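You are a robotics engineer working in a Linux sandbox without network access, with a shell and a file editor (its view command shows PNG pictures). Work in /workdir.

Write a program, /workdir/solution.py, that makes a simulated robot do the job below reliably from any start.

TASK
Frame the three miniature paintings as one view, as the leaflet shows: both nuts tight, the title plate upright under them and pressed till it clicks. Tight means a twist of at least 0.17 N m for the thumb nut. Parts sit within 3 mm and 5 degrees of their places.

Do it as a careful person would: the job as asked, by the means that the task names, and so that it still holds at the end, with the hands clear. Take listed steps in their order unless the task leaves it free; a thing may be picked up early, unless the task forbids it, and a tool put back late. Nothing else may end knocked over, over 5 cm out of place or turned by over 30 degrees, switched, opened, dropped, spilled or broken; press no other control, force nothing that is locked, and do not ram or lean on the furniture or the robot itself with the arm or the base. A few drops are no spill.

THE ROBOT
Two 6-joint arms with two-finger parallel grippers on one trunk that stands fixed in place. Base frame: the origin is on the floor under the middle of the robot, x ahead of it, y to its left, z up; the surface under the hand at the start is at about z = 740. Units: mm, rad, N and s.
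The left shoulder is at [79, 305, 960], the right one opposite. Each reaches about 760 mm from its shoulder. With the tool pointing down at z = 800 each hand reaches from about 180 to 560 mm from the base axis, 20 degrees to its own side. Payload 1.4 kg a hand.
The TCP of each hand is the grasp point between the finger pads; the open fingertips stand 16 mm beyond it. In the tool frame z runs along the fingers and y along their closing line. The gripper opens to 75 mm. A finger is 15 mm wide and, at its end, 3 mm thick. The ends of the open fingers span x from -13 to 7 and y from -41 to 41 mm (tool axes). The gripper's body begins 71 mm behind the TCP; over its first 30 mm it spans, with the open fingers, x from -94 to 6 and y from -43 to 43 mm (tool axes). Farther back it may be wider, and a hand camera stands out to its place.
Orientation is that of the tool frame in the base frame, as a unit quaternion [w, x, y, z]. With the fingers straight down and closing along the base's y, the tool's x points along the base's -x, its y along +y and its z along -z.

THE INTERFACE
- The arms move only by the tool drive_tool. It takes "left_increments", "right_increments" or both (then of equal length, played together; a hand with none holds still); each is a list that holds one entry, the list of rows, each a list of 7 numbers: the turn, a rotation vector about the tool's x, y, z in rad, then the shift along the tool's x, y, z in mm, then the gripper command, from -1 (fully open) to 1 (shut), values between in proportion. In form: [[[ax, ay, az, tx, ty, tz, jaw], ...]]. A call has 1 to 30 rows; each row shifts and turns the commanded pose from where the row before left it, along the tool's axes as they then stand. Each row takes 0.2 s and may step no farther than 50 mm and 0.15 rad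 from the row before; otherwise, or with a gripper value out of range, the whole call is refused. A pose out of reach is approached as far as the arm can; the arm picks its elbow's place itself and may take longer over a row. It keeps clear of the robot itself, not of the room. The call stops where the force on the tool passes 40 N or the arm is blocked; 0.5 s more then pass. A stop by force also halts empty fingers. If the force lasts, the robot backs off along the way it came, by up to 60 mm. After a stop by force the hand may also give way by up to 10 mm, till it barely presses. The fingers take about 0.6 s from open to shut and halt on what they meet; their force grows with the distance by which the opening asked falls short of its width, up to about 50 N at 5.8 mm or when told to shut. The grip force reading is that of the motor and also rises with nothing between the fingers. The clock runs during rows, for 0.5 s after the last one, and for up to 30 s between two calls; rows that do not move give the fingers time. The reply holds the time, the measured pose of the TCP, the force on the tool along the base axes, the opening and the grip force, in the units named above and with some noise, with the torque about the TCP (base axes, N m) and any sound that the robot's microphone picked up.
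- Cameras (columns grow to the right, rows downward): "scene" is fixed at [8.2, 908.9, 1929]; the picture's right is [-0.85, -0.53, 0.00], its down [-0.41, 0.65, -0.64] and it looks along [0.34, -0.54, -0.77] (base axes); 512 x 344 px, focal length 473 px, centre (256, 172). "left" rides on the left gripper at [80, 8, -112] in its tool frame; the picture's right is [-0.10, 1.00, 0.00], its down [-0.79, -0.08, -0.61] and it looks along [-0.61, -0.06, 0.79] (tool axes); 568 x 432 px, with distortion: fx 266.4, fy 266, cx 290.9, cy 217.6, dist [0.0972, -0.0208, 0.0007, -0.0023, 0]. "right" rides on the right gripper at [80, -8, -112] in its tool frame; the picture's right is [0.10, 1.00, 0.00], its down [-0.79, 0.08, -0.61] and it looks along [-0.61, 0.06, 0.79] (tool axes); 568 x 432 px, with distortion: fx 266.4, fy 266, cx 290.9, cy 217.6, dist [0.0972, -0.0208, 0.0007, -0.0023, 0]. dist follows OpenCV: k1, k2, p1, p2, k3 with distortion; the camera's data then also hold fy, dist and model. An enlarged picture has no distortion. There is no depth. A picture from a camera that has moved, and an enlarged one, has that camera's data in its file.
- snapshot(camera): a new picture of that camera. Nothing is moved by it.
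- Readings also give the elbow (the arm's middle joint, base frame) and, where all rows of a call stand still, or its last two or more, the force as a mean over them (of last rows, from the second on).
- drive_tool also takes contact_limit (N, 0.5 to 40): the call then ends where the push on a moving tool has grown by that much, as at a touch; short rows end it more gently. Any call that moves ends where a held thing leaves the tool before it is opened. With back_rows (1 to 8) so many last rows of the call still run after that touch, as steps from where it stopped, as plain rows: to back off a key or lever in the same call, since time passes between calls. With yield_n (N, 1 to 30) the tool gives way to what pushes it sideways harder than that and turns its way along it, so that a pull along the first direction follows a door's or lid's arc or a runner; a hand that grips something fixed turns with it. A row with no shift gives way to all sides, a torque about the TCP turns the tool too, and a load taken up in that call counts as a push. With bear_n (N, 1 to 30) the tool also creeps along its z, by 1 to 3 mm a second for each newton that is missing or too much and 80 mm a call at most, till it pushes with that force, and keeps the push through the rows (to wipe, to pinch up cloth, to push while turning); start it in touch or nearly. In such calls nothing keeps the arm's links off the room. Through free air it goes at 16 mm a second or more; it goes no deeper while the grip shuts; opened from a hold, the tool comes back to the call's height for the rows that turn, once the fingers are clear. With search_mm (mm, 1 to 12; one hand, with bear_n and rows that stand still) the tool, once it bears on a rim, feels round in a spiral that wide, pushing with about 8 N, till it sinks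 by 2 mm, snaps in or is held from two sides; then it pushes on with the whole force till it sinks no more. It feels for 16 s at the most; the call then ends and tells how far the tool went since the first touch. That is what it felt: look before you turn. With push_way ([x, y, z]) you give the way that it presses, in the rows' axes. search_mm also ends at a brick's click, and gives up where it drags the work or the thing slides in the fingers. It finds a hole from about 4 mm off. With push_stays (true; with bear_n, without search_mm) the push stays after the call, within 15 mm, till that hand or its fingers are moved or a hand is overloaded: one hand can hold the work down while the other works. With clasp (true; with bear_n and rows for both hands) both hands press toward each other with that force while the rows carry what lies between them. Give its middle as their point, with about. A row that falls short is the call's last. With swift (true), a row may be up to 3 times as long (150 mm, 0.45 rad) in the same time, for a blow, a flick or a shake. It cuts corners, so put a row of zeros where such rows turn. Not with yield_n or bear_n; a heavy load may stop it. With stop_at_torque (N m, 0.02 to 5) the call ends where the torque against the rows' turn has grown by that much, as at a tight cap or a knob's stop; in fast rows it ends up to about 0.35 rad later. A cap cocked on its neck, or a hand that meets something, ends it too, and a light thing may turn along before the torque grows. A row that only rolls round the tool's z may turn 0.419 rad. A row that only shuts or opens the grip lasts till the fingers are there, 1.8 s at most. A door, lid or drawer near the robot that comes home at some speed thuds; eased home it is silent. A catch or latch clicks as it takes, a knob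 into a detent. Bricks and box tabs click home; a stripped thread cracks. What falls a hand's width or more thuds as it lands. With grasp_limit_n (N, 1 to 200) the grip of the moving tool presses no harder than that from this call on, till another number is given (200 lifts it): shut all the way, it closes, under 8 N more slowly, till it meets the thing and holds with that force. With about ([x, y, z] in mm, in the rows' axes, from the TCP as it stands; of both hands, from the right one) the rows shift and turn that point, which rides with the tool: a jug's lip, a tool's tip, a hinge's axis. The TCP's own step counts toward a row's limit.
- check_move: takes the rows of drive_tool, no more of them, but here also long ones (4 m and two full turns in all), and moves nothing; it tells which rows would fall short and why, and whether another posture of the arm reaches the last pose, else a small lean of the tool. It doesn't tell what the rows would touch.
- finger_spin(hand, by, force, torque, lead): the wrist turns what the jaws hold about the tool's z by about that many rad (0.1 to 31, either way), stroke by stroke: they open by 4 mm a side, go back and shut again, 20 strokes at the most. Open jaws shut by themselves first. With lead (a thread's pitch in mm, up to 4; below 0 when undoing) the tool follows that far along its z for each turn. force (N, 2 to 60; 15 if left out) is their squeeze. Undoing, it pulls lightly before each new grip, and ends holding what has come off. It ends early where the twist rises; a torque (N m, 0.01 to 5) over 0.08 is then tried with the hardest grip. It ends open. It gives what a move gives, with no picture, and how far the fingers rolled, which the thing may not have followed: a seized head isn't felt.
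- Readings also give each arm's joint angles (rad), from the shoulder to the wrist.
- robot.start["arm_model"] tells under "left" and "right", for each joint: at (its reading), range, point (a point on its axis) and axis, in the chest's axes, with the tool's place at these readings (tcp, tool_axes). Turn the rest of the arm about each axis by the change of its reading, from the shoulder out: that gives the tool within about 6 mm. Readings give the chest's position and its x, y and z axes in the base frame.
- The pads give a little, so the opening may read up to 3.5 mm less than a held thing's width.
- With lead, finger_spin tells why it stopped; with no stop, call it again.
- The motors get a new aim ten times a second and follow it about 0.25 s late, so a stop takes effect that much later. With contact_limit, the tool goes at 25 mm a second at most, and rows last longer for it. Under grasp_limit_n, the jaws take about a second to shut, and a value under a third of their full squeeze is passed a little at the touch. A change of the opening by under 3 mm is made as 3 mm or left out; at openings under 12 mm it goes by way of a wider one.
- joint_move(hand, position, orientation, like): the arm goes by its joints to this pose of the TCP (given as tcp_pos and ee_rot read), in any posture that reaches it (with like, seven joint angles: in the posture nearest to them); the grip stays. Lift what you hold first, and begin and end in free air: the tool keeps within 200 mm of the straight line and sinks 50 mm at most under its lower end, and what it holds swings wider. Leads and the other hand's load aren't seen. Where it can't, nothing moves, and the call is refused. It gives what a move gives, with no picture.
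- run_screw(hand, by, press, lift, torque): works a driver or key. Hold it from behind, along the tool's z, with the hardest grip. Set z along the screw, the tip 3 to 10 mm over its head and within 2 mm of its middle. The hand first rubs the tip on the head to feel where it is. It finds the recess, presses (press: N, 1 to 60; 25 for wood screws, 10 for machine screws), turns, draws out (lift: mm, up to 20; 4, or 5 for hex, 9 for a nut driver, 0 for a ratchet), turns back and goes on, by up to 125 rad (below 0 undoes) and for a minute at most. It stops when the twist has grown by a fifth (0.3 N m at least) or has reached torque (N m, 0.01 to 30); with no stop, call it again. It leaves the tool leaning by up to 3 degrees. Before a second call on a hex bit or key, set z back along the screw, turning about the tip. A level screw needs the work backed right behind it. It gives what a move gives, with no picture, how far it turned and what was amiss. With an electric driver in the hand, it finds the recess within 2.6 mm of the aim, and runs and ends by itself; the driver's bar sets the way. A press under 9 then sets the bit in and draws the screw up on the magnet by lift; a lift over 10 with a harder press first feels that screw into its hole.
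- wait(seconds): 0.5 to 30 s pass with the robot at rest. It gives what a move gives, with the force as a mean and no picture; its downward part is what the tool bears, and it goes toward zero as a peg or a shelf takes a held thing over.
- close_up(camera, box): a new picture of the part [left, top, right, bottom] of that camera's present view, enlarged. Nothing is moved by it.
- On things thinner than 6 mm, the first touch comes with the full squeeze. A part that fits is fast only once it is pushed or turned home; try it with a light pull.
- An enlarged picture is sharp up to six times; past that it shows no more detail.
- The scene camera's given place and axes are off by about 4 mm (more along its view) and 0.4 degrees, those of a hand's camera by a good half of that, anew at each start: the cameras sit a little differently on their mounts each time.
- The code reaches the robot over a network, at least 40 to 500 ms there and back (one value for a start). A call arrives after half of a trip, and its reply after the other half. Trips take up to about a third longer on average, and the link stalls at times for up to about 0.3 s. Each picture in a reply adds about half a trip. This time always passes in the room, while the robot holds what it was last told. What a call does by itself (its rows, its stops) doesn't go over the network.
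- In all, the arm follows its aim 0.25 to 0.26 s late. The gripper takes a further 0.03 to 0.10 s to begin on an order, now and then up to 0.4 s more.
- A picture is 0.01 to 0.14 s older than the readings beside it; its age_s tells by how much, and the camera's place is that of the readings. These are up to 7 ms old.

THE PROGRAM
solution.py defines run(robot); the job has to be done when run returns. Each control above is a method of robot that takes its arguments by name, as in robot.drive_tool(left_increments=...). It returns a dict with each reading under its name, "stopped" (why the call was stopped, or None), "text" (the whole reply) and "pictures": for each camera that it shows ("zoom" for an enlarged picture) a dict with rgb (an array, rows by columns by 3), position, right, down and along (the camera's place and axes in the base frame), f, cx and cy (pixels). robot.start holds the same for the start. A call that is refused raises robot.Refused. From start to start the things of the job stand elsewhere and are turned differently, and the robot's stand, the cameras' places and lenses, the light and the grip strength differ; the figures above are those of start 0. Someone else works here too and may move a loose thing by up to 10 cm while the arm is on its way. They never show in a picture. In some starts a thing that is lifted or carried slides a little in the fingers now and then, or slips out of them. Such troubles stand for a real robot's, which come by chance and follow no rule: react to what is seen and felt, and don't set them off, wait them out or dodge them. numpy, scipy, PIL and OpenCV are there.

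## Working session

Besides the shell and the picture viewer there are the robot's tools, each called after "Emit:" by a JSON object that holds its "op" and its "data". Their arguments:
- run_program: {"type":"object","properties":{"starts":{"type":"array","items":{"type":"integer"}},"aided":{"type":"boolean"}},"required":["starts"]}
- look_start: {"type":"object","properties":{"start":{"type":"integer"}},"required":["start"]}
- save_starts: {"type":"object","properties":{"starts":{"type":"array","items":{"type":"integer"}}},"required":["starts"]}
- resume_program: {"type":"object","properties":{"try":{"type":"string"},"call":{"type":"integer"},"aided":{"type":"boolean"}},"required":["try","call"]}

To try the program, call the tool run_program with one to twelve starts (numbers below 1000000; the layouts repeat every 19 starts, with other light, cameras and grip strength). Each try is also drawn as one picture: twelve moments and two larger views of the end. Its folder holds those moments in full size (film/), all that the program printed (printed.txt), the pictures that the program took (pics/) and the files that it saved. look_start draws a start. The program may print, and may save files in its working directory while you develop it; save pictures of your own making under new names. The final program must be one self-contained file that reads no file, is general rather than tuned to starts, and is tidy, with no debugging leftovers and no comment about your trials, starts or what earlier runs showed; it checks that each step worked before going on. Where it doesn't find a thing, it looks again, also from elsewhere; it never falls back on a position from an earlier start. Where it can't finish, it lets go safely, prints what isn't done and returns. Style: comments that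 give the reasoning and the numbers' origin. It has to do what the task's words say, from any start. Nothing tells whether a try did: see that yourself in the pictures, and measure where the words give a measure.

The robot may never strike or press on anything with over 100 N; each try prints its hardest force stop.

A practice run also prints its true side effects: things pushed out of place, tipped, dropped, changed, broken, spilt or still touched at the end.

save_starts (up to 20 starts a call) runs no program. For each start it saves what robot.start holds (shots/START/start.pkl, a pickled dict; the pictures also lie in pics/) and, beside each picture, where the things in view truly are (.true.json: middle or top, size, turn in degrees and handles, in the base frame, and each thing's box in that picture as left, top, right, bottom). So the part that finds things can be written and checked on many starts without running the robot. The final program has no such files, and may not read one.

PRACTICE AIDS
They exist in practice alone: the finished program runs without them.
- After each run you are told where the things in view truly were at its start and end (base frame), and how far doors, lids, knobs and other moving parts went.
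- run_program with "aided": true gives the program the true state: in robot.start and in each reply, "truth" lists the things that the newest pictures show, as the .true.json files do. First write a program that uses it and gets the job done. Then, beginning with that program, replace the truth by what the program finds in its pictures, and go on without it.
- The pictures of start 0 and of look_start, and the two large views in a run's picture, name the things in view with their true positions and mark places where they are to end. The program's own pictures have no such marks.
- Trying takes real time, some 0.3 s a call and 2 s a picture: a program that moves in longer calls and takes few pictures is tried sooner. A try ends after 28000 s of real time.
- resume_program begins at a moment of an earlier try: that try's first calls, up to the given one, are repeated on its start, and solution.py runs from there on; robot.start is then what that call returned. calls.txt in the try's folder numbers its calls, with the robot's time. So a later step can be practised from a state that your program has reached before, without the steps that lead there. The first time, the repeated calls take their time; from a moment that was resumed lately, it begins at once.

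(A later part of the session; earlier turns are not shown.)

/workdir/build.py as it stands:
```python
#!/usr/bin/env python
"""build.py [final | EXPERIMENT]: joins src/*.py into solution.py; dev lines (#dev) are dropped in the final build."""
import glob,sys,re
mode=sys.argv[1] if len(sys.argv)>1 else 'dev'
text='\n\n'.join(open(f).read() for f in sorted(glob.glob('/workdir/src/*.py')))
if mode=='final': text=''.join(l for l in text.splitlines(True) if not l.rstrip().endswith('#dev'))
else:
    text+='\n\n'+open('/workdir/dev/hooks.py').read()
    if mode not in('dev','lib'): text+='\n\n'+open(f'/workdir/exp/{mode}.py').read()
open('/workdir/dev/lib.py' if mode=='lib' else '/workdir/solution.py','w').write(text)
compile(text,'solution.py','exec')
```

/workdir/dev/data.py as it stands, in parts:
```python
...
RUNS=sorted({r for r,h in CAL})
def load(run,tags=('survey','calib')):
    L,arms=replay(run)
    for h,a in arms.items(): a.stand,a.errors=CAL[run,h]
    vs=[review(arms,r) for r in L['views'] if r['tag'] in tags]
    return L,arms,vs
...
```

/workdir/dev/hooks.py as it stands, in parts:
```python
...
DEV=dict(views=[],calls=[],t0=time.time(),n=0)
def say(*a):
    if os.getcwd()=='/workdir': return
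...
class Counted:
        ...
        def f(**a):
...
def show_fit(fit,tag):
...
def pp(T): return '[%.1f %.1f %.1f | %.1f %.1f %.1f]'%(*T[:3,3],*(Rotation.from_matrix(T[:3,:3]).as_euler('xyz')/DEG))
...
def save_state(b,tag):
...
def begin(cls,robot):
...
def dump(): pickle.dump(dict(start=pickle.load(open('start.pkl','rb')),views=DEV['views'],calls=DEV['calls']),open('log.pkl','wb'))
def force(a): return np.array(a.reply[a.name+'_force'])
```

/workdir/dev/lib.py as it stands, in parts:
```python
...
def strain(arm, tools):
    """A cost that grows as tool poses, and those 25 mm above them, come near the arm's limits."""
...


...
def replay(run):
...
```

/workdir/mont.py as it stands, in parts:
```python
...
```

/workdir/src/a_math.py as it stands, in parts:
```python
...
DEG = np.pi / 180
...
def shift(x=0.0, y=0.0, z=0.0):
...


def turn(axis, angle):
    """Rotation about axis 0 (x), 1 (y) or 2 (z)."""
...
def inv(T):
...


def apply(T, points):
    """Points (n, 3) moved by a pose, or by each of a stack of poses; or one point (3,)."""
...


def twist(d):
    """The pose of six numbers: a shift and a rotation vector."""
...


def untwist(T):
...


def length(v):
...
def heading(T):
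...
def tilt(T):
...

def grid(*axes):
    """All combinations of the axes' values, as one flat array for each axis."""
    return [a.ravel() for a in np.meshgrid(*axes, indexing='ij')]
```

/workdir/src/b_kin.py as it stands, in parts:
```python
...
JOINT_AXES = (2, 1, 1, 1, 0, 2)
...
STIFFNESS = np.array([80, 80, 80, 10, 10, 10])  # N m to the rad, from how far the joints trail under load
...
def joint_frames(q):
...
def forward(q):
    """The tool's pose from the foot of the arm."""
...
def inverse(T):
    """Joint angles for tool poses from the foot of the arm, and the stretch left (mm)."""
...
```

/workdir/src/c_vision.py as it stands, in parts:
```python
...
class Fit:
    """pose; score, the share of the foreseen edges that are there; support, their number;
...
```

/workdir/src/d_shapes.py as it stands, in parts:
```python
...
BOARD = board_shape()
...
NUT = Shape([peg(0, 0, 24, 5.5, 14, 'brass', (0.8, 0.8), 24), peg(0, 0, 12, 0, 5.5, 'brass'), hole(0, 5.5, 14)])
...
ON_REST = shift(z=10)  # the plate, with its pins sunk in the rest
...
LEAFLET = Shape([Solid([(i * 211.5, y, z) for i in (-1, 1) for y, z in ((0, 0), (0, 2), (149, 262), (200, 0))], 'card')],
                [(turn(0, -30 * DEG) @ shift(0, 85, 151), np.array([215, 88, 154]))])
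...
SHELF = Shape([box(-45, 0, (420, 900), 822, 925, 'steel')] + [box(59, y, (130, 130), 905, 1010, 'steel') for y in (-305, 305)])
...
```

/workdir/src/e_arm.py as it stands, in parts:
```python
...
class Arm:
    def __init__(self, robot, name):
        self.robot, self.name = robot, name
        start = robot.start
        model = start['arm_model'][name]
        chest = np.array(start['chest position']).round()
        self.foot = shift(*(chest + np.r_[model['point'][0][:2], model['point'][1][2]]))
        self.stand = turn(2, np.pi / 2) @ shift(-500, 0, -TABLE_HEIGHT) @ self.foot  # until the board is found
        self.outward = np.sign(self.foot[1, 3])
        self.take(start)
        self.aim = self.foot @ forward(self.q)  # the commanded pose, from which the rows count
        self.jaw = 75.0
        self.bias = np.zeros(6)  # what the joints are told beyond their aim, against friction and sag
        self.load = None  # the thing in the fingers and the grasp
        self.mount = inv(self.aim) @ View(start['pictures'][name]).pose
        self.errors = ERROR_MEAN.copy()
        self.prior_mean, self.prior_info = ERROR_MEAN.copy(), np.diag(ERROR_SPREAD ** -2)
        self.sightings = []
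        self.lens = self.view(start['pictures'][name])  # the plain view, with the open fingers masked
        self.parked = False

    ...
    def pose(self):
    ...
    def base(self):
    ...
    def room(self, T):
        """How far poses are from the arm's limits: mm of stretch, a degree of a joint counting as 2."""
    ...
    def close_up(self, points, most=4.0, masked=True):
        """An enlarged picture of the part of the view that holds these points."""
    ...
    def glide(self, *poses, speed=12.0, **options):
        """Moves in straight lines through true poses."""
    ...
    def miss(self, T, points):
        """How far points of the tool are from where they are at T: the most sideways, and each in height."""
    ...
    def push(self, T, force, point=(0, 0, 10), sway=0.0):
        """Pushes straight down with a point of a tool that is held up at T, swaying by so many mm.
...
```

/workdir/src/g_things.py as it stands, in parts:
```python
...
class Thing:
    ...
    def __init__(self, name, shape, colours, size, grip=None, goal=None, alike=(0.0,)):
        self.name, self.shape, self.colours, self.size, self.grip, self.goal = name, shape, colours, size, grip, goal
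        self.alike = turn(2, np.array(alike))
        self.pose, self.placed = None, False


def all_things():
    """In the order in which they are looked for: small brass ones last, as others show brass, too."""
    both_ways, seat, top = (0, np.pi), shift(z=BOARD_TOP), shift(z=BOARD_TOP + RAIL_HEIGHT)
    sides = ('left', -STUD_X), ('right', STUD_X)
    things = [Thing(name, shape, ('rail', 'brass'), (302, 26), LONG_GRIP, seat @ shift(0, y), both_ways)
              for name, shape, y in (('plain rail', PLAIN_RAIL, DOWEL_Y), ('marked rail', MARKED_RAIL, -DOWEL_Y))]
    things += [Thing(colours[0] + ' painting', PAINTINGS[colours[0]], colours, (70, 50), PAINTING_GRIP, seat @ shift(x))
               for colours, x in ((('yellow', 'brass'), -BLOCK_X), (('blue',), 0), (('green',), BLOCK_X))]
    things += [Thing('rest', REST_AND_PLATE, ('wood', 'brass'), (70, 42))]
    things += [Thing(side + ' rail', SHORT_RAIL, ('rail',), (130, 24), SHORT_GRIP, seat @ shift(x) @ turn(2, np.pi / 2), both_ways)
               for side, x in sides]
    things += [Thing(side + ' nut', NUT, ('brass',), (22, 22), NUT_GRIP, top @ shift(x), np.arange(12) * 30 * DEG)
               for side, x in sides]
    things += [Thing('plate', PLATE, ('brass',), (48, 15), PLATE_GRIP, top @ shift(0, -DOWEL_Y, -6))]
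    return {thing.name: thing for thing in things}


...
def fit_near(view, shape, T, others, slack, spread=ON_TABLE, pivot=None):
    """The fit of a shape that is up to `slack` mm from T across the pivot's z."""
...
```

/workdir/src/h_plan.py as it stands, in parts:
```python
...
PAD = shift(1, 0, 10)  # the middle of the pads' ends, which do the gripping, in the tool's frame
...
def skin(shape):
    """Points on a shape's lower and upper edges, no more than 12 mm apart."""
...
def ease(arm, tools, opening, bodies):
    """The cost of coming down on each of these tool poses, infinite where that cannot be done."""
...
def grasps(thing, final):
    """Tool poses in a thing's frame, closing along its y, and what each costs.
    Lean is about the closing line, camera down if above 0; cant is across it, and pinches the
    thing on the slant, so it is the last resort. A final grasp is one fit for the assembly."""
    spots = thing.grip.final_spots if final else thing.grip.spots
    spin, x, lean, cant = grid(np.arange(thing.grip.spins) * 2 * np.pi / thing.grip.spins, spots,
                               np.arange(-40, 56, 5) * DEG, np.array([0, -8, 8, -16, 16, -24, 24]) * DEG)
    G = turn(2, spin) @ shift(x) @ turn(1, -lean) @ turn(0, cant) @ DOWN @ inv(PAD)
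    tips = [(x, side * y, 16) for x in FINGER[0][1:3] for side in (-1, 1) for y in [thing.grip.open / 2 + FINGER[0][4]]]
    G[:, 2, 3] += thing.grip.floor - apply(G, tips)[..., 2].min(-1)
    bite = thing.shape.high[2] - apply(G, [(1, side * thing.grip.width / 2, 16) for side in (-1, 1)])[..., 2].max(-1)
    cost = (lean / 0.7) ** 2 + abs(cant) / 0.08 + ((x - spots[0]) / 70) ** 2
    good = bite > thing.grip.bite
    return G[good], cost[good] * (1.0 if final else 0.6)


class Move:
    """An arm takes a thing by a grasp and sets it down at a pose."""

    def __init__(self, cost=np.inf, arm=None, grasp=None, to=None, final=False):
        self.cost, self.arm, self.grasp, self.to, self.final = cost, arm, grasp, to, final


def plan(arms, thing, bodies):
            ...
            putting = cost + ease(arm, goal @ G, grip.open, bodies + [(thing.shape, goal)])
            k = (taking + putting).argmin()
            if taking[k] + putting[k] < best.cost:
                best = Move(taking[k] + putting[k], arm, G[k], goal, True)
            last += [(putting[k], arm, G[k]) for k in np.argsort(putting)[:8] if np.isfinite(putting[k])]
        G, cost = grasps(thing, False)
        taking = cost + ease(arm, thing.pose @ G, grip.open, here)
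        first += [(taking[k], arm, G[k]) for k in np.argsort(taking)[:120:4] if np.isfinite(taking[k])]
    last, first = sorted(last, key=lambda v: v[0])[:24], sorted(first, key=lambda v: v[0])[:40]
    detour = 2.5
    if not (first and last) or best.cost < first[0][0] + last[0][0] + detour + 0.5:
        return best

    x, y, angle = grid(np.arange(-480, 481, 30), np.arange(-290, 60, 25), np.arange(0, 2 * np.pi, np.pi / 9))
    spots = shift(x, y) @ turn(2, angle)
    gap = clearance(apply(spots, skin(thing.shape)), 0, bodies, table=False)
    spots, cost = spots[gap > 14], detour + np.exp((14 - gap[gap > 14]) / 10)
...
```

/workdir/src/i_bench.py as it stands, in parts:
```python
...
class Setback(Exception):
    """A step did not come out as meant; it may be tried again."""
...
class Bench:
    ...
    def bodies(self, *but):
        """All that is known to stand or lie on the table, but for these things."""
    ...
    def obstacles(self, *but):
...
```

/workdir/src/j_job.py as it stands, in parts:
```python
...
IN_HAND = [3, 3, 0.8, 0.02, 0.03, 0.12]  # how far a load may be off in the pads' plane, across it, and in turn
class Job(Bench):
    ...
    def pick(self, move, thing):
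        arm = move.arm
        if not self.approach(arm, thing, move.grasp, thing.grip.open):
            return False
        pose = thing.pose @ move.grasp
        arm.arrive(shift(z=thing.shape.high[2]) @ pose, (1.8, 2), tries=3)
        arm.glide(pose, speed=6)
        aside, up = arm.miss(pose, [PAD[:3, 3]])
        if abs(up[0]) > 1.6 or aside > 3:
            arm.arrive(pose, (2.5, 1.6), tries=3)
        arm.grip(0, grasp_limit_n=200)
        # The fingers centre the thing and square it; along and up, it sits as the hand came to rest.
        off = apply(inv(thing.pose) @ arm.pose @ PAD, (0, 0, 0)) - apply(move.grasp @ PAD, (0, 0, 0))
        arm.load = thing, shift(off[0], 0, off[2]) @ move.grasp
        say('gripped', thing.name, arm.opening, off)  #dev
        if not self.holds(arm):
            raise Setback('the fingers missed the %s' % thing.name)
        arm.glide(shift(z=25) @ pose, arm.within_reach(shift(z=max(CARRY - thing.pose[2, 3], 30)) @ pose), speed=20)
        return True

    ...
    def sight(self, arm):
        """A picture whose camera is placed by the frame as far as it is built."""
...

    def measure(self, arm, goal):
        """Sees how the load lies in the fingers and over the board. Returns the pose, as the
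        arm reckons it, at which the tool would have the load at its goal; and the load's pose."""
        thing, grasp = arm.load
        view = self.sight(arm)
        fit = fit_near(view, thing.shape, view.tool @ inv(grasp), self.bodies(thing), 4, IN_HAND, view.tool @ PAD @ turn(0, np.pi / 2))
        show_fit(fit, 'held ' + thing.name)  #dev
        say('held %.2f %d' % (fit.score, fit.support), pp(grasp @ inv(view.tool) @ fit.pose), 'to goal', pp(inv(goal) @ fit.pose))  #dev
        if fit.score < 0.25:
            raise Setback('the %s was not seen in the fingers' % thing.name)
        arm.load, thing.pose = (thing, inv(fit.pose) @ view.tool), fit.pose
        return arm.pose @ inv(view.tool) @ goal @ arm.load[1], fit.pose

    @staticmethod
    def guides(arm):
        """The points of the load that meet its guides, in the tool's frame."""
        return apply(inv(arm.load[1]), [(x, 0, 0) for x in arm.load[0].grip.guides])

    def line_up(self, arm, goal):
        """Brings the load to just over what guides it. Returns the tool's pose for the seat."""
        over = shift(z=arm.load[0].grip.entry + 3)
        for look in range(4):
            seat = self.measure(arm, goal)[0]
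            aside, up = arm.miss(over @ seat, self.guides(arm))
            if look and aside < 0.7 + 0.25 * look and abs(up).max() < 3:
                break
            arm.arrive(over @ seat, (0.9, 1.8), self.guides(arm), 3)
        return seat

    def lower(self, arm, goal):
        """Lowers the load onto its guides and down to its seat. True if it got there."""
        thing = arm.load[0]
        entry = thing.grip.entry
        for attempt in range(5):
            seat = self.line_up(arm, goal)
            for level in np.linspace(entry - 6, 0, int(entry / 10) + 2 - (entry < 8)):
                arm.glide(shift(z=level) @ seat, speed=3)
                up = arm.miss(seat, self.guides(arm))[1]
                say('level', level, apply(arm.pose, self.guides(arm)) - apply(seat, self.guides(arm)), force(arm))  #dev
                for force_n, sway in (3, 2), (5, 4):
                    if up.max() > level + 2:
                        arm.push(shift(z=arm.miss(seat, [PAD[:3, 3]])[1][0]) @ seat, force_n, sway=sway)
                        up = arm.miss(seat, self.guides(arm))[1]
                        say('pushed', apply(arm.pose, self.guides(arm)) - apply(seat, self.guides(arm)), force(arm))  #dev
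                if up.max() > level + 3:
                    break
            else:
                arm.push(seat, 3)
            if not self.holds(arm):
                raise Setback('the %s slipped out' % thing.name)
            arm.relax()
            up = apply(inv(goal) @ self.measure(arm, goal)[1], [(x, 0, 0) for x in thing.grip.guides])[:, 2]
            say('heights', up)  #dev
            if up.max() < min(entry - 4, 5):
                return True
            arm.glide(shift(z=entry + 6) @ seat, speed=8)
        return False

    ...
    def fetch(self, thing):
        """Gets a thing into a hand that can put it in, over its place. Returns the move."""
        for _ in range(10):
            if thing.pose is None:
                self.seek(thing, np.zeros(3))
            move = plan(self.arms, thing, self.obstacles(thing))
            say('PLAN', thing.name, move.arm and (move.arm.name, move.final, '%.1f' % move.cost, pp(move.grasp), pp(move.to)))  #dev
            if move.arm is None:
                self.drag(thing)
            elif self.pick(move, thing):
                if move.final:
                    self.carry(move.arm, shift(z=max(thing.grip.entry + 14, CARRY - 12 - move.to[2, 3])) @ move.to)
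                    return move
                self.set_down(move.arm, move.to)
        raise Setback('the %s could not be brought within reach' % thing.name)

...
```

```bash
cd /workdir && grep -v -e route  runs/020_start15/log.txt | tr '\n' '~' | sed 's/~ \[/ [/g' | tr '~' '\n' | cut -c6-150 | grep -v -e ' board ' | head -150
```

```text
#100 PLAN green painting ('right', True, '1.4', '[-16.1 0.0 21.5 | 180.0 30.0 180.0]', '[76.0 0.0 14.0 | 0.0 0.0 0.0]')
#102 look green painting 0.60 159 [-0.0 -0.1 -0.1 | 0.7 0.2 -0.4]
#103 arrive [-0.02  1.21  2.48] 1.2
#104 arrive [-0.19  0.53  0.43] 0.6
#106 arrive [-0.21  0.62  1.18] 0.7
#107 gripped green painting 49.3 [ 0.99 -0.22  0.41]
#111 held 0.78 44 [-0.7 0.3 0.1 | -0.1 0.4 0.1] to goal [-1.2 -1.4 37.5 | 0.3 0.8 0.7]
#112 arrive [-0.37 -0.17  1.34] 0.4
#113 held 0.72 28 [-0.0 -0.0 0.0 | -0.0 -0.1 0.0] to goal [-1.0 -1.6 13.0 | 0.1 0.3 -0.2]
#114 arrive [-1.98  1.38  1.62] 2.4
#115 arrive [-0.44  0.12 -1.13] 0.5
#116 held 0.73 29 [-0.3 -0.2 0.0 | 0.3 -0.1 -0.1] to goal [1.4 -1.5 10.7 | 0.4 -0.1 -0.2]
#117 arrive [ 0.95 -0.11 -0.32] 1.0
#118 arrive [0.72 0.48 1.41] 0.9
#119 held 0.65 37 [0.2 0.0 0.0 | -0.4 0.1 0.2] to goal [1.0 -1.2 12.6 | -0.4 0.3 0.3]
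#120 arrive [-0.12 -0.53 -0.75] 0.7
#121 level 2.3000000000000007 [[0.82 0.86 4.82] [0.82 1.04 4.84]] [-0.4 -0.1  1.4]
#122 pushed [[ 0.59  0.35 -0.62] [ 0.59  0.29 -0.63]] [-1.8 -0.9  1.4]
#123 level 0.0 [[0.69 1.63 0.2 ] [0.69 1.72 0.23]] [3.3 0.7 0.5]
#126 held 0.64 22 [-0.7 -0.1 0.2 | 0.4 -0.5 0.3] to goal [0.7 -0.3 0.1 | 0.4 -0.3 0.2]
#126 heights [-0.07  0.22]
#129 SEATED green painting 0.71 51 [2.2 -0.1 -1.2 | 1.1 -0.1 -0.0]
#129 STATE green painting
#129 PLAN plain rail ('left', False, '3.2', '[1.0 0.0 20.0 | 180.0 0.0 180.0]', '[-240.0 -115.0 0.0 | 0.0 0.0 -20.0]')
#132 look plain rail 0.79 102 [0.0 -0.3 1.7 | -0.0 0.1 0.2]
#133 arrive [0.32 0.66 3.15] 0.7
#134 arrive [-0.01  0.12  0.22] 0.1
#136 gripped plain rail 21.6 [ 0.57 -0.8  -0.58]
#139 arrive [0.53 0.25 1.8 ] 0.6
#143 PLAN plain rail ('right', True, '0.3', '[69.0 -0.0 20.0 | 180.0 0.0 -0.0]', '[0.0 54.0 14.0 | 0.0 0.0 0.0]')
#146 look plain rail 0.79 131 [1.6 0.7 -0.8 | 0.1 -0.2 0.1]
#147 arrive [-1.5   0.09  1.49] 1.5
#149 arrive [-1.05  0.98  1.83] 1.4
#150 arrive [-1.13  1.18  0.17] 1.6
#151 gripped plain rail 21.6 [-1.69  0.92  0.13]
#154 held 0.40 41 [1.1 0.4 -0.8 | 0.4 -0.3 -0.2] to goal [0.1 0.2 35.5 | 0.3 -0.2 -0.5]
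#155 arrive [0.58 1.56 0.81] 1.8
#156 arrive [ 0.91 -2.83 -3.35] 3.3
#157 arrive [-0.31  1.23  1.77] 1.5
#158 held 0.44 45 [0.3 -0.1 -0.9 | -0.4 -0.4 -0.0] to goal [-0.7 0.9 26.9 | -0.1 -0.4 -0.1]
#159 arrive [ 0.05 -0.76 -2.3 ] 1.2
#160 arrive [0.84 0.64 2.21] 1.3
#161 arrive [-0.25  1.3   1.5 ] 1.8
#162 held 0.46 48 [0.0 -0.1 -0.4 | -0.0 -0.2 0.0] to goal [-1.5 0.9 27.1 | 0.5 -0.2 0.2]
#163 arrive [-0.14  1.1   1.03] 1.7
#164 arrive [0.58 0.52 1.53] 1.2
#165 arrive [-0.34  0.1   0.56] 0.6
#166 held 0.45 48 [-0.0 -0.5 -1.0 | -0.1 -0.4 0.2] to goal [-1.7 -0.3 25.9 | 0.2 -0.4 -0.0]
#167 arrive [-0.15 -0.14 -1.07] 0.5
#168 level 17.0 [[ 0.15  0.6  20.1 ] [ 0.15 -0.14 20.66]] [-1.1  0.2  1.3]
#169 pushed [[-0.14 -1.02  7.81] [-0.14 -1.46  7.4 ]] [-1.   0.4 -1.9]
#170 level 11.333333333333332 [[ 0.95 -0.16  8.39] [ 0.95 -1.17  8.13]] [-2.8 -0.1 -2.2]
#171 level 5.666666666666666 [[-0.19  0.58  7.08] [-0.19  0.13  6.67]] [ 3.2  0.6 -0.7]
#172 level 0.0 [[-0.17  0.59  0.27] [-0.17 -0.42 -0.15]] [5.4 0.7 0.6]
#175 held 0.44 43 [-0.0 -0.1 -0.3 | 0.6 -0.4 0.2] to goal [-0.0 0.1 -4.0 | 0.2 -1.3 0.0]
#175 heights [-7.27 -0.73]
#178 SEATED plain rail 0.52 63 [-0.7 0.3 -2.3 | -0.9 0.2 -0.3]
#178 STATE plain rail
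#178 PLAN marked rail ('right', True, '3.5', '[-89.1 -1.4 23.7 | 172.0 30.0 -180.0]', '[0.0 -54.0 14.0 | 0.0 0.0 180.0]')
#180 look marked rail 0.61 112 [0.4 -0.5 -0.4 | -0.2 0.2 0.2]
#181 arrive [0.35 1.02 3.61] 1.1
#182 arrive [ 1.31 -0.22  1.17] 1.3
#184 gripped marked rail 21.6 [-0.12  1.73 -0.52]
#188 held 0.56 66 [-0.9 7.0 -0.2 | 2.4 -0.3 4.1] to goal [-3.9 4.8 32.3 | 2.0 0.8 3.6]
#189 arrive [ 2.75  0.66 -1.31] 2.9
#190 arrive [ 0.57 -0.74  0.35] 1.3
#191 arrive [ 0.16 -0.84 -1.52] 0.9
#192 held 0.65 82 [-0.6 1.2 0.3 | 3.0 0.2 0.4] to goal [1.0 2.7 25.4 | 2.9 0.3 0.3]
#193 arrive [ 0.27 -0.42 -0.81] 0.8
#194 held 0.67 81 [0.1 0.2 -0.1 | 0.8 -0.0 0.0] to goal [2.2 1.5 26.0 | 0.4 0.0 0.3]
#195 arrive [-0.37  0.15 -0.16] 0.4
#196 held 0.68 83 [0.1 0.1 -0.1 | 0.3 -0.0 0.0] to goal [1.6 0.2 26.6 | 0.1 0.1 -0.0]
#197 arrive [ 0.01 -0.48 -0.3 ] 1.1
#198 arrive [ 0.15  1.18 -0.23] 1.7
#199 arrive [ 0.28 -1.12 -1.38] 1.5
#200 level 17.0 [[ 0.08  0.7  17.87] [ 0.08  1.18 17.2 ]] [ 0.7 -0.4  0.7]
#201 level 11.333333333333332 [[-0.04 -0.04  9.57] [-0.05  0.44  8.99]] [-0.3  0.3  0.8]
#202 level 5.666666666666666 [[0.03 0.96 5.62] [0.03 1.44 4.87]] [0.8 0.2 0.8]
#203 level 0.0 [[-0.83  0.29 -0.17] [-0.83  0.21 -0.83]] [-0.4  0.1  0.2]
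#206 held 0.67 68 [-0.1 -0.0 0.2 | 0.2 0.0 -0.0] to goal [1.9 -0.0 0.0 | 0.0 -0.2 -0.3]
#206 heights [-0.57  0.65]
#209 SEATED marked rail 0.60 84 [0.6 0.4 -0.4 | -0.4 -0.1 -0.1]
#209 STATE marked rail
#209 PLAN left rail ('left', True, '1.0', '[21.3 -0.0 21.5 | 180.0 25.0 -0.0]', '[-140.0 0.0 14.0 | 0.0 0.0 -90.0]')
#212 look left rail 0.78 153 [-1.4 1.6 0.5 | 0.1 -0.0 -0.3]
#213 arrive [-0.79  2.79  0.91] 2.9
#214 arrive [ 2.15 -1.19  0.56] 2.5
#215 arrive [ 0.63 -1.61  0.84] 1.7
#217 gripped left rail 21.3 [-0.08  0.69 -0.87]
#221 held 0.66 53 [0.4 -0.3 0.3 | -0.3 0.0 0.8] to goal [0.5 0.1 48.6 | -0.2 -0.4 0.5]
#222 arrive [ 1.17 -1.07  0.77] 1.6
#223 arrive [-0.14  1.08  1.2 ] 1.1
#224 arrive [-0.8   2.04  1.63] 2.2
#225 held 0.62 51 [1.4 -0.2 0.9 | -0.2 -0.4 0.1] to goal [-1.4 -1.6 38.0 | -0.4 -0.2 0.2]
#226 arrive [-0.88  1.65  1.11] 1.9
#227 arrive [-2.63 -0.37 -3.72] 2.7
#228 arrive [ 0.09 -0.74  0.69] 0.7
#229 held 0.67 55 [-0.5 0.0 -0.3 | -0.1 0.1 0.1] to goal [-0.8 0.4 37.0 | -0.0 -0.0 -0.1]
#230 level 27.299999999999997 [[-0.08  0.83 30.06] [-0.06  0.83 30.05]] [-5.2  5.6  1.1]
#231 pushed [[-1.32 -0.41 17.37] [-1.19 -0.41 18.02]] [-1.7  2.3 -0.2]
#232 level 20.474999999999998 [[-0.35 -0.48 16.56] [-0.3  -0.48 17.13]] [ 1.2 -0.5 -1.2]
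#233 level 13.649999999999999 [[ 0.86 -0.88 13.34] [ 0.89 -0.88 13.71]] [ 0.2  0.8 -0.3]
#234 level 6.824999999999999 [[-0.11  0.35  8.88] [ 0.09  0.35  9.08]] [-3.2  2.   0.1]
#235 pushed [[-0.36 -0.92  1.85] [-0.19 -0.92  2.26]] [-1.   2.7  1.3]
#236 level 0.0 [[-0.33  0.22 -0.31] [-0.35  0.22 -0.12]] [-0.6  0.6 -0.1]
#239 held 0.49 29 [0.4 0.2 0.2 | -0.5 -0.1 -0.7] to goal [-0.6 -0.1 0.8 | -0.5 -0.2 -0.5]
#239 heights [0.71 0.95]
#242 SEATED left rail 0.46 41 [-0.3 -0.4 -0.0 | -0.3 -0.6 -0.4]
#242 STATE left rail
#242 PLAN right rail ('right', True, '0.4', '[18.1 0.0 20.6 | 180.0 5.0 180.0]', '[140.0 0.0 14.0 | 0.0 0.0 90.0]')
#245 look right rail 0.78 164 [1.1 0.8 -0.8 | 0.0 -0.1 0.2]
#246 arrive [0.71 1.1  2.16] 1.3
#247 arrive [-0.08 -0.35 -0.33] 0.4
#249 gripped right rail 21.3 [-1.25 -0.02 -1.75]
#252 held 0.58 76 [0.0 -0.1 -0.1 | -0.3 -0.5 -0.4] to goal [2.8 -1.5 47.5 | 0.1 -0.9 -0.2]
#253 arrive [-0.23  1.32  1.03] 1.4
#254 arrive [-0.   -0.16  0.78] 0.2
#255 held 0.63 81 [0.2 -0.1 0.1 | -0.1 -0.0 0.0] to goal [0.4 -1.0 37.5 | -0.2 0.1 0.1]
#256 level 27.299999999999997 [[ 0.11  0.11 27.4 ] [-0.05  0.11 27.28]] [-1.7 -0.2  0.1]
#257 level 20.474999999999998 [[ 0.08  0.23 21.35] [-0.08  0.23 21.29]] [ 0.8 -1.1  0.7]
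#258 level 13.649999999999999 [[ 0.11  1.1  15.43] [-0.04  1.1  15.55]] [-0.6 -0.5  0.2]
#259 level 6.824999999999999 [[ 0.03  0.69  8.56] [-0.12  0.69  8.69]] [-0.1  0.3  0. ]
#260 level 0.0 [[-0.04  0.55  0.56] [-0.19  0.55  0.57]] [ 0.8 -0.5  0.5]
#263 held 0.44 50 [-0.0 0.1 0.1 | -0.1 0.2 0.5] to goal [0.8 -0.2 -0.7 | -0.5 0.7 0.4]
#263 heights [-0.32 -1.  ]
#266 SEATED right rail 0.49 57 [0.6 0.0 -0.8 | 1.1 0.7 0.4]
#266 STATE right rail
```

```bash
cd /workdir && ./mont.py /tmp/a.jpg 3 runs/020_start15/fits/{129_seated*,129_board*,166_held*,178_seated*,196_held*,229_held*}
```

```text
(no output)
```

View /tmp/a.jpg

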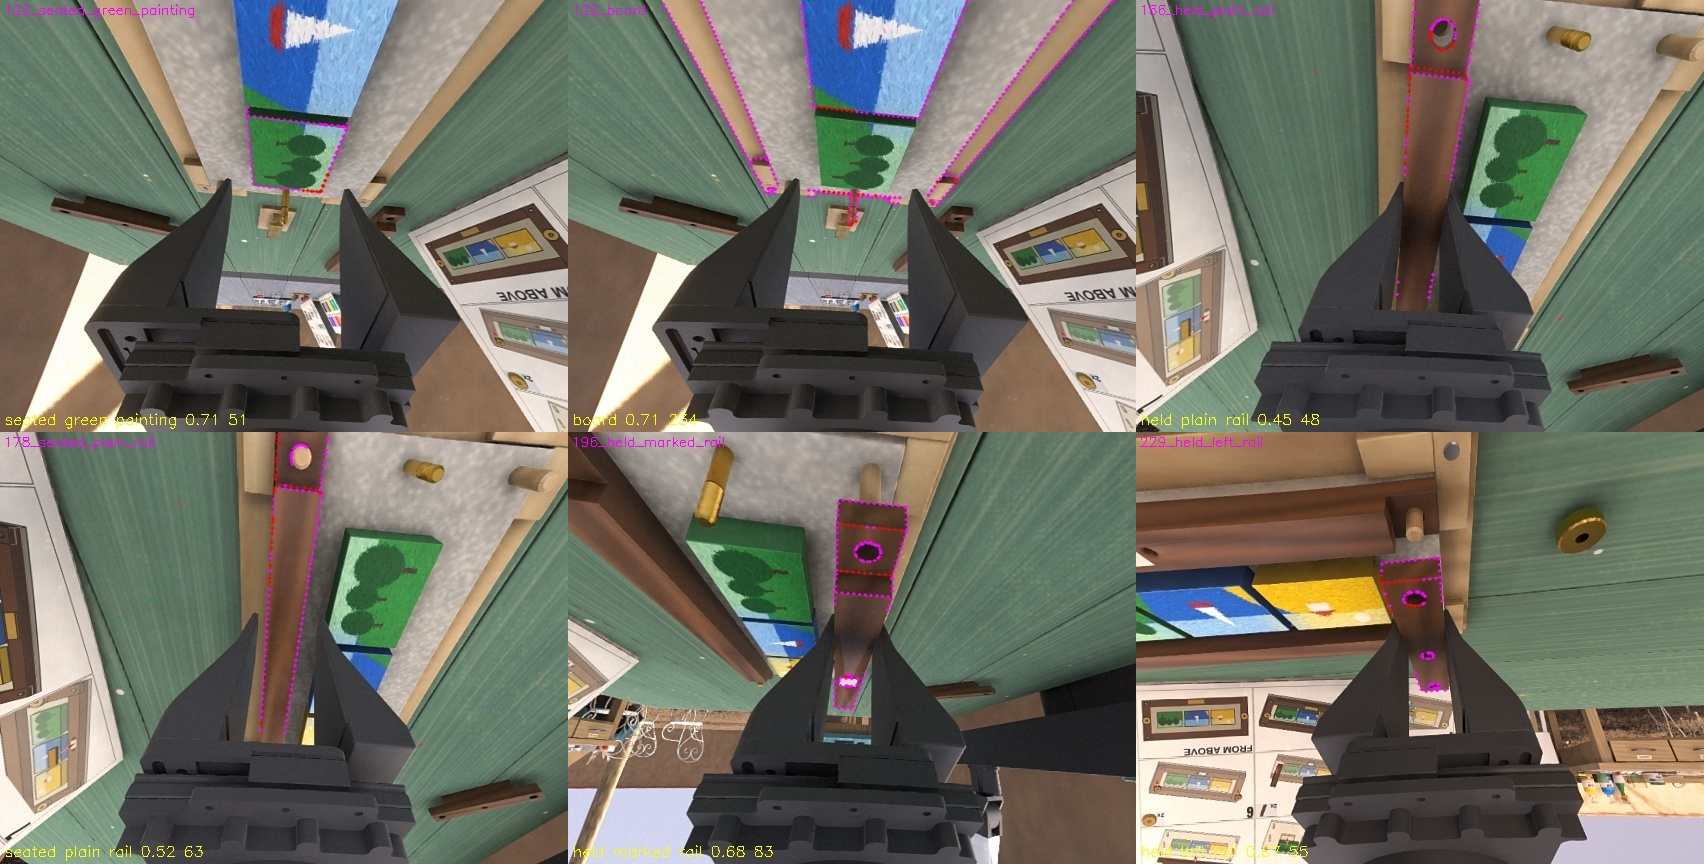

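```bash
cd /workdir && cat > /tmp/v1.py <<'E'
from lib import *
import sys
L,arms=replay(sys.argv[1]); ns=[int(x) for x in sys.argv[3:]]
ims=[]
for n in ns:
    for r in L['views']:
        if r['n']==n:
            im=np.asarray(r['picture']['rgb'])[...,::-1].copy(); im=(255*(im/255.)**.7).astype(np.uint8); cv2.putText(im,str(n),(4,20),0,.6,(0,255,255),1); ims.append(im)
c=int(sys.argv[2])
while len(ims)%c: ims.append(ims[0]*0)
cv2.imwrite('/tmp/a.jpg',np.vstack([np.hstack(ims[i:i+c]) for i in range(0,len(ims),c)]))
E
./build.py lib; ./py /tmp/v1.py 020_start15 2 146 180 212 245
```

```text
(no output)
```

View /tmp/a.jpg

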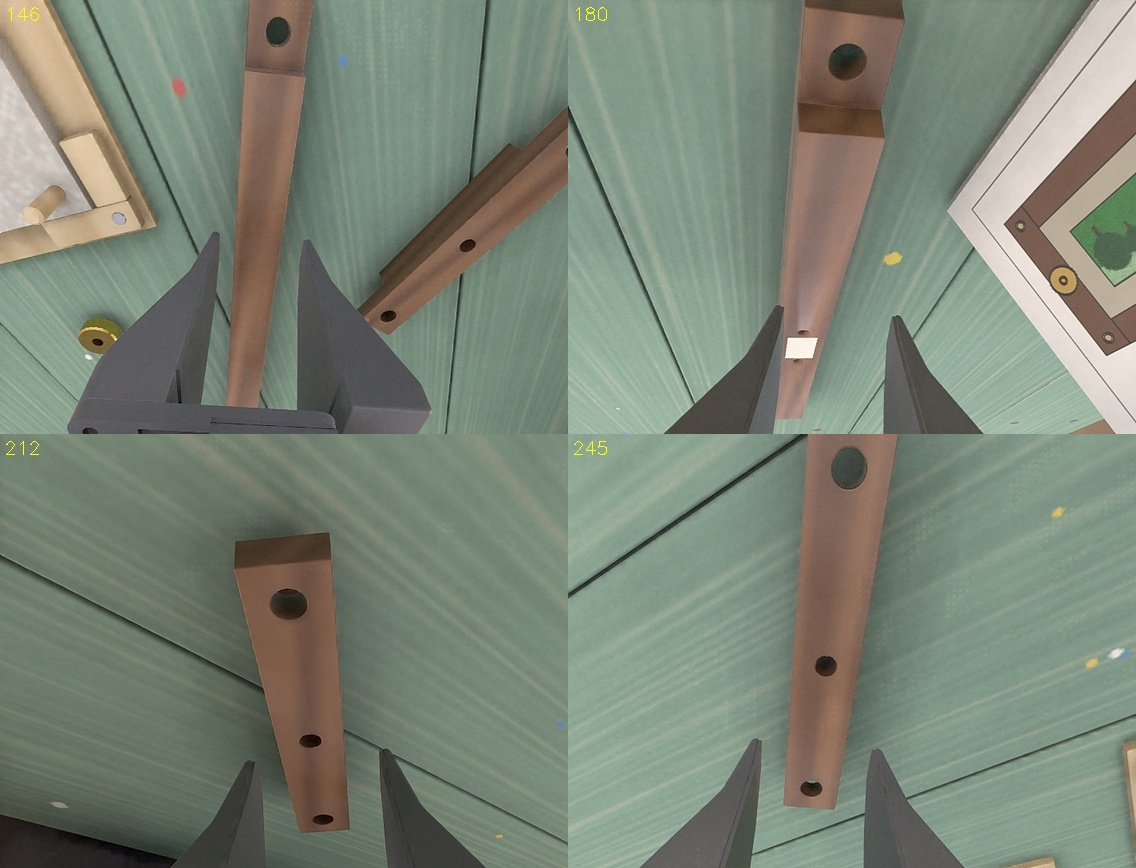

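```bash
cd /workdir && python3 - <<'E'
def sub(path,a,b,n=1):
    s=open(path).read(); assert a in s,(path,a); open(path,'w').write(s.replace(a,b,n))
s=open('src/h_plan.py').read()
a=s.index("class Move:");b=s.index("    last, first = sorted(")
s=s[:a]+'''def strokes(arm, nut, bodies):
    """For each lean of the hand, the longest clockwise stroke that an arm can give a nut on its stud:
    the cost, the grasp, the nut's pose at the stroke's start, and the angle."""
    G, cost = grasps(nut, True)
    plain = (abs(G[:, 1, 1]) > 0.9999) & (G[:, 1, 1] > 0)
    step = 6 * DEG
    poses = nut.goal @ turn(2, -step * np.arange(120))
    found = []
    for grasp, lean_cost in zip(G[plain], cost[plain]):
        tools = poses @ grasp
        free = np.isfinite(ease(arm, tools, nut.grip.open, bodies)) & (arm.room(tools) > 10)
        run, longest, end = 0, 0, 0
        for k in range(len(free)):
            run = (run + 1) * free[k]
            longest, end = max((longest, end), (run, k))
        if longest > 8:
            span = (longest - 1) * step
            found.append((4 / span + lean_cost, grasp, poses[end - longest + 1], span))
    return sorted(found, key=lambda v: v[0])


def endings(arm, thing, bodies):
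    """The ways for an arm to put a thing in: arrays of costs, grasps and the thing's poses."""
    if thing.shape is NUT:  # it has to be given its first turn before it is let go
        spins = turn(2, np.arange(thing.grip.spins) * 2 * np.pi / thing.grip.spins)
        found = [(np.full(len(spins), cost), spins @ grasp, start @ inv(spins)) for cost, grasp, start, _ in strokes(arm, thing, bodies)]
    else:
        G, cost = grasps(thing, True)
        found = [(cost + ease(arm, goal @ G, thing.grip.open, bodies + [(thing.shape, goal)]), G, np.broadcast_to(goal, G.shape))
                 for goal in thing.goal @ thing.alike]
    return [np.concatenate(v) for v in zip(*found)] or [np.zeros(0), np.zeros((0, 4, 4)), np.zeros((0, 4, 4))]


class Move:
    """An arm takes a thing by a grasp and sets it down at a pose."""

    def __init__(self, cost=np.inf, arm=None, grasp=None, to=None, final=False):
        self.cost, self.arm, self.grasp, self.to, self.final = cost, arm, grasp, to, final


def plan(arms, thing, bodies):
    """The next move for a thing: straight into the frame, or to a spot on the table from which
    an arm can take it there more easily. It has no arm if the thing cannot be gripped."""
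    here, grip = bodies + [(thing.shape, thing.pose)], thing.grip
    best, last, first = Move(), [], []
    for arm in arms:
        putting, G, goals = endings(arm, thing, bodies)
        can = np.isfinite(putting)
        if can.any():
            putting, G, goals = putting[can], G[can], goals[can]
            total = putting + ease(arm, thing.pose @ G, grip.open, here) + thing.grudge(arm, thing.pose @ G)
            k = total.argmin()
            if total[k] < best.cost:
                best = Move(total[k], arm, G[k], goals[k], True)
            last += [(putting[k], arm, G[k]) for k in np.argsort(putting)[:16 * grip.spins:grip.spins]]
        G, cost = grasps(thing, False)
        taking = cost + ease(arm, thing.pose @ G, grip.open, here) + thing.grudge(arm, thing.pose @ G)
        first += [(taking[k], arm, G[k]) for k in np.argsort(taking)[:120:4] if np.isfinite(taking[k])]
'''+s[b:]
open('src/h_plan.py','w').write(s)
sub('src/g_things.py',"""        self.pose, self.placed = None, False
""","""        self.pose, self.placed = None, False
        self.failures = []  # the arms and tool poses with which it could not be taken

    def grudge(self, arm, tools):
        \"\"\"A cost on tool poses like those that have failed.\"\"\"
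        return sum(4 * np.exp(-(length(untwist(inv(T) @ tools) / ([50] * 3 + [0.4] * 3))) ** 2)
                   for failed, T in self.failures if failed is arm)
""")
sub('src/g_things.py',"top @ shift(x), np.arange(12) * 30 * DEG)","top @ shift(x))")
E
cat /tmp/p1.py; ./build.py lib; time ./py /tmp/p1.py 2>&1 | grep -i -e nut -e error -e Trace -e line| cut -c1-220
```

```text
from data import *
F=pickle.load(open('dev/found.pkl','rb'))
ORDER=['yellow painting','blue painting','green painting','plain rail','marked rail','left rail','right rail','left nut','right nut','plate']
def gs(m):
    R=m.grasp@PAD; z=R[:3,2]; y=R[:3,1]; can=np.arcsin(y[2])/DEG; le=np.arctan2(-R[2,0],-R[2,2])/DEG
    return '%s%.1f(%.0f,%.0f)'%(m.arm.name[0],m.cost,-le,can)
for run in RUNS[:11]:
    L,arms,vs=load(run,()); th=all_things(); t=time.time(); f=F[run]
    for n,x in th.items(): x.pose=f[n] if n!='plate' else f['rest']@ON_REST
    if length(th['plain rail'].pose[:2,3]-[400,200])<length(th['marked rail'].pose[:2,3]-[400,200]): th['plain rail'].pose,th['marked rail'].pose=th['marked rail'].pose,th['plain rail'].pose
    for k in('rail','nut'):
        if th['left '+k].pose[0,3]>th['right '+k].pose[0,3]: th['left '+k].pose,th['right '+k].pose=th['right '+k].pose,th['left '+k].pose
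    if abs(heading(th['plate'].pose))>1.6: th['plate'].pose=th['plate'].pose@HALF_TURN
    a=arms['left']; fixed=[(BOARD,np.eye(4)),(LEAFLET,f['leaflet']),(SHELF,a.base@inv(a.foot))]; out=[]
    for n in ORDER:
        x=th[n]; B=fixed+[(o.shape,o.pose) for o in th.values() if o is not x]; s=n[0]+n.split()[-1][0]+':'
        if 'nut' in n: x.alike=x.alike[::3]
        for i in range(4):
            m=plan(arms.values(),x,B)
            if m.arm is None:
                m=plan_drag(arms.values(),x,B)
                if m.arm is None: s+='NONE'; break
                s+='DRAG(%.1f z%.0f)%.0f/%.0f/r%.0f/%.0fmm>'%(m.cost,apply(m.grasp,[(7,3,16),(7,-3,16),(-4.7,3,16),(-4.7,-3,16)])[:,2].min(),180-tilt(m.grasp)/DEG,m.arm.joints(x.pose@m.grasp)[5]/DEG,m.arm.room(x.pose@m.grasp),length((m.to-x.pose)[:3,3])); x.pose=m.to; continue
            s+=gs(m); x.pose=m.to
            if m.final: break
            s+='>'
        x.pose=x.goal; out+=[s]*('DRAG' in s or 'NONE' in s)
    print(int(run[9:])%19,' '.join(out),'%.0fs'%(time.time()-t))
real	1m12.554s
user	1m23.865s
sys	0m0.571s
```

```bash
cd /workdir && sed -i "s/        if 'nut' in n: x.alike=x.alike\[::3\]/        if 'nut' in n: s+='{'+' '.join('%s%.0f@%.0f'%(a.name[0],v[3]\/DEG,180-tilt(v[1])\/DEG) for a in arms.values() for v in strokes(a,x,B)[:1])+'}'/; s/out+=\[s\]\*('DRAG' in s or 'NONE' in s)/out+=[s]*('NONE' in s or 'nut' in n or 'plate' in n)/" /tmp/p1.py; time ./py /tmp/p1.py 2>&1 | cut -c1-260
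```

```text
0 ln:{l144@25}l2.1(-25,0) rn:{r126@30}l5.5(-20,0)>r2.5(-30,0) pp:r5.4(10,0)>l1.2(-25,0) 7s
1 ln:{l216@10 r216@10}l1.5(-10,0) rn:{r234@5}r2.9(-45,0) pp:r0.6(15,0) 6s
2 ln:{l126@25 r108@35}l2.4(-30,0) rn:{r222@0}l4.3(-20,0)>r1.2(0,0) pp:r0.9(20,0) 5s
3 ln:{l126@25 r228@0}r2.4(-35,0) rn:{r234@5}r1.8(-25,0) pp:r0.1(5,0) 7s
4 ln:{l114@40 r162@20}l3.2(-40,0) rn:{r228@0}r1.4(0,0) pp:r1.1(-20,0) 7s
5 ln:{l132@25 r108@35}DRAG(2.9 z9)60/-76/r32/42mm>l3.9(-45,0) rn:{r228@0}l4.1(0,0)>r1.2(0,0) pp:r0.1(-5,0) 6s
6 ln:{l222@5 r108@35}l1.1(-5,0) rn:{l48@45 r234@5}r2.3(-35,0) pp:r0.1(0,0) 6s
7 ln:{l114@35 r228@0}r2.3(-35,0) rn:{r228@0}r2.5(-35,0) pp:r0.2(5,0) 5s
8 ln:{l216@10 r90@45}l1.3(-10,0) rn:{r222@5}l4.2(-15,0)>r1.2(-5,0) pp:r3.0(5,0) 7s
9 ln:{l120@30 r108@40}l2.7(-30,0) rn:{r228@5}DRAG(1.2 z6)45/56/r109/30mm>DRAG(1.2 z6)45/70/r89/30mm>DRAG(1.2 z6)50/58/r99/30mm>DRAG(1.2 z6)50/58/r120/30mm> pp:r0.1(-5,0) 15s
12 ln:{l132@30 r126@25}l2.4(-30,0) rn:{r228@0}l3.9(0,0)>r1.2(0,0) pp:r0.8(15,0) 7s
real	1m18.177s
user	1m29.313s
sys	0m0.472s
```

```bash
cd /workdir && cat > /tmp/p2.py <<'E'
from data import *
F=pickle.load(open('dev/found.pkl','rb'))
run=[r for r in RUNS[:11] if int(r[9:])%19==9][0]
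L,arms,vs=load(run,()); f=F[run]
for n,T in f.items(): print(n,pp(T) if T is not None else None)
th=all_things()
for n,x in th.items(): x.pose=f[n] if n!='plate' else f['rest']@ON_REST
for n,x in th.items():
    if x.goal is not None and 'nut' not in n and n!='plate': x.pose=x.goal
a=arms['left']; fixed=[(BOARD,np.eye(4)),(LEAFLET,f['leaflet']),(SHELF,a.base@inv(a.foot))]
x=th['right nut']; B=fixed+[(o.shape,o.pose) for o in th.values() if o is not x]
for x in th['left nut'],th['right nut']:
  for arm in arms.values():
    G,c=grasps(x,False); print(x.name,arm.name,np.isfinite(strain(arm,x.pose@G)).sum(),np.isfinite(ease(arm,x.pose@G,36,B[:3]+[(x.shape,x.pose)])).sum())
E
./py /tmp/p2.py
```

```text
plain rail [-340.4 262.9 -0.7 | -0.0 0.0 123.1]
marked rail [361.8 149.8 -2.2 | -0.0 -0.1 177.4]
yellow painting [-424.2 -127.7 -0.2 | 0.1 0.0 48.4]
blue painting [411.4 -76.1 -1.1 | -0.0 0.0 100.9]
green painting [-466.6 59.1 0.4 | -0.1 -0.0 -23.2]
rest [253.2 -63.5 -0.8 | -0.1 -0.0 147.1]
left rail [14.7 -174.2 -1.5 | -0.0 -0.1 165.7]
right rail [282.7 33.9 -2.0 | -0.1 -0.2 168.6]
left nut [-253.4 -53.5 -2.6 | -0.0 -0.0 0.7]
right nut [-370.1 0.8 -1.0 | -0.0 0.0 -0.8]
plate None
leaflet [79.1 223.0 -0.0 | -0.0 0.0 6.1]
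left nut left 467 0
left nut right 33 0
right nut left 373 350
right nut right 0 0
```

```bash
cd /workdir && python3 - <<'E'
def sub(path,a,b,n=1):
    s=open(path).read(); assert a in s,(path,a); open(path,'w').write(s.replace(a,b,n))
sub('src/a_math.py',"def grid(*axes):",'''def levelled(T):
    """A pose that is nearly flat on the table, laid quite flat on it."""
    return shift(T[0, 3], T[1, 3]) @ turn(2, heading(T)) if T[2, 3] < 4 and tilt(T) < 0.06 else T


def grid(*axes):''')
sub('src/h_plan.py',"""    G[:, 2, 3] += thing.grip.floor - apply(G, tips)[..., 2].min(-1)
    bite = thing.shape.high[2] - apply(G, [(1, side * thing.grip.width / 2, 16) for side in (-1, 1)])[..., 2].max(-1)
""","""    G[:, 2, 3] += thing.grip.floor - apply(G, tips)[..., 2].min(-1)
    bite = thing.shape.high[2] - apply(G, [(1, side * thing.grip.width / 2, 16) for side in (-1, 1)])[..., 2].max(-1)
    G[:, 2, 3] += (cant != 0) * np.maximum(bite - 5.5, 0)  # a deep pinch on the slant would roll the thing square
""")
sub('src/j_job.py',"""            move = plan(self.arms""","""            thing.pose = levelled(thing.pose)
            move = plan(self.arms""")
sub('src/j_job.py',"""        arm.load = thing, shift(off[0], 0, off[2]) @ move.grasp
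""","""        arm.taken = shift(off[0], 0, off[2]) @ move.grasp
        arm.load = thing, arm.taken
""")
sub('src/e_arm.py',"""        self.load = None  # the thing in the fingers and the grasp
""","""        self.load = None  # the thing in the fingers and the grasp, as last seen
        self.taken = None  # the grasp as it was at first
""")
s=open('src/j_job.py').read()
a=s.index("    def measure(");b=s.index("    @staticmethod\n    def guides")
s=s[:a]+'''    def inspect(self, arm):
        """Sees how the load lies in the fingers."""
        thing, grasp = arm.load
        spots = apply(inv(grasp), skin(thing.shape))
        spots = spots[length(spots) < 100]
        view = arm.close_up(apply(arm.pose, np.vstack([spots + 6, spots - 6])))
        tool, others = arm.pose, self.bodies(thing)
        pivot = tool @ PAD @ turn(0, np.pi / 2)
        fit = Fit(None)
        for slack, loose, guess in (4, 1, arm.taken), (4, 3, grasp), (4, 3, squared(arm.taken)), (14, 3, grasp):
            other = fit_near(view, thing.shape, tool @ inv(guess), others, slack, np.array(IN_HAND) * loose, pivot)
            fit = other if other.support > 1.1 * fit.support else fit
            if fit.score > 0.55 and abs(arm.taken[2, 1]) < 0.05:
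                break
        show_fit(fit, 'held ' + thing.name)  #dev
        say('held %.2f %d' % (fit.score, fit.support), slack, loose, fit.pose is not None and pp(arm.taken @ inv(tool) @ fit.pose))  #dev
        if fit.score < 0.25:
            raise Setback('the %s was not seen in the fingers' % thing.name)
        arm.load = thing, inv(fit.pose) @ tool

    def measure(self, arm, goal):
        """Returns the pose, as the arm reckons it, at which the tool would have the load at its goal."""
        self.inspect(arm)
        view = self.sight(arm)
        say('to goal', pp(inv(goal) @ view.tool @ inv(arm.load[1])))  #dev
        return arm.pose @ inv(view.tool) @ goal @ arm.load[1]

'''+s[b:]
s=s.replace("seat = self.measure(arm, goal)[0]","seat = self.measure(arm, goal)")
s=s.replace("""            up = apply(inv(goal) @ self.measure(arm, goal)[1], [(x, 0, 0) for x in thing.grip.guides])[:, 2]
""","""            up = arm.miss(self.measure(arm, goal), self.guides(arm))[1]
""")
open('src/j_job.py','w').write(s)
sub('src/h_plan.py',"def strokes(",'''def squared(grasp):
    """The grasp once the squeeze has rolled the thing's sides flat against the pads."""
    pads = grasp @ PAD
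    roll = np.cross(pads[:3, 1], [0, np.sign(pads[1, 1]), 0])
    return shift(*pads[:3, 3]) @ twist(np.r_[0, 0, 0, roll]) @ shift(*-pads[:3, 3]) @ grasp


def strokes(''')
E
cat > exp/nut.py <<'E'
def rep(arm,seat,tag):
    r=arm.reply; h=arm.name
    q=arm.q; qc=inverse(inv(arm.foot)@arm.aim)[0]-arm.bias
    J=np.array([np.r_[np.cross(f[:3,a],apply(forward(q),(1,0,10))-f[:3,3])/1000,f[:3,a]] for f,a in zip(joint_frames(q),JOINT_AXES)])
    w=np.linalg.solve(J,(qc-q)*STIFFNESS)
    say(tag,apply(arm.pose,(1,0,10))-apply(seat,(1,0,10)),'F',force(arm),'M',r[h+'_moment'],'lagW',w,'open',arm.opening,r[h+'_gripper_force'])
def tr(tag):
    for t in DEV.get('truth') or []:
        if any(k in t['name'] for k in tag): say('TRUTH',{k:v for k,v in t.items() if k not in('box','handles')})
def run(robot):
    b,resumed=begin(Job,robot)
    try:
        nut=b.things['right nut']; arm=b.arms[1]
        arm.close_up(np.array([[140,0,30],[140,0,50]]),6); tr(('rail','painting','board'))
        move=b.fetch(nut); arm=move.arm
        seat=b.line_up(arm,move.to); e=nut.grip.entry
        arm.close_up(np.array([[130,-10,30],[150,10,66]]),6)
        arm.glide(shift(z=e-6)@seat,speed=3); rep(arm,seat,'down')
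        h=arm.miss(seat,[PAD[:3,3]])[1][0]
        arm.push(shift(z=h)@seat,2,sway=1.5); rep(arm,seat,'pushed')
        arm.close_up(np.array([[130,-10,30],[150,10,66]]),6); tr(('nut',))
        DEV['keep']=(seat,move.to,move.grasp,arm.load[1]); b.things['right nut'].pose=move.to
        pickle.dump(DEV['keep'],open('keep.pkl','wb')); save_state(b,'nut on')
        span=strokes(arm,nut,b.obstacles(nut)); say([(round(v[3]/DEG),round(180-tilt(v[1])/DEG)) for v in span])
        axis=seat@inv(arm.load[1]); G=arm.load[1]
        for k in range(4):
            h=arm.miss(axis@turn(2,-k*50*DEG)@G,[PAD[:3,3]])[1][0]
            arm.glide(*[shift(z=h-5)@axis@turn(2,-(k*50+a)*DEG)@G for a in(12,25,37,50)],speed=40); rep(arm,axis@turn(2,-(k+1)*50*DEG)@G,'turned')
        arm.close_up(np.array([[130,-10,30],[150,10,66]]),6); tr(('nut',))
    except Setback as e: say('SETBACK',e); print(e)
    finally: dump()
E
./build.py nut; ls runs/020_start15/state; echo /workdir/runs/020_start15/state/266_right_rail.pkl > dev/resume.txt; tail -2 runs/020_start15/calls.txt
```

```text
129_green_painting.pkl
178_plain_rail.pkl
209_marked_rail.pkl
242_left_rail.pkl
266_right_rail.pkl
265 457.5 s drive_tool
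266 457.6 s snapshot
```

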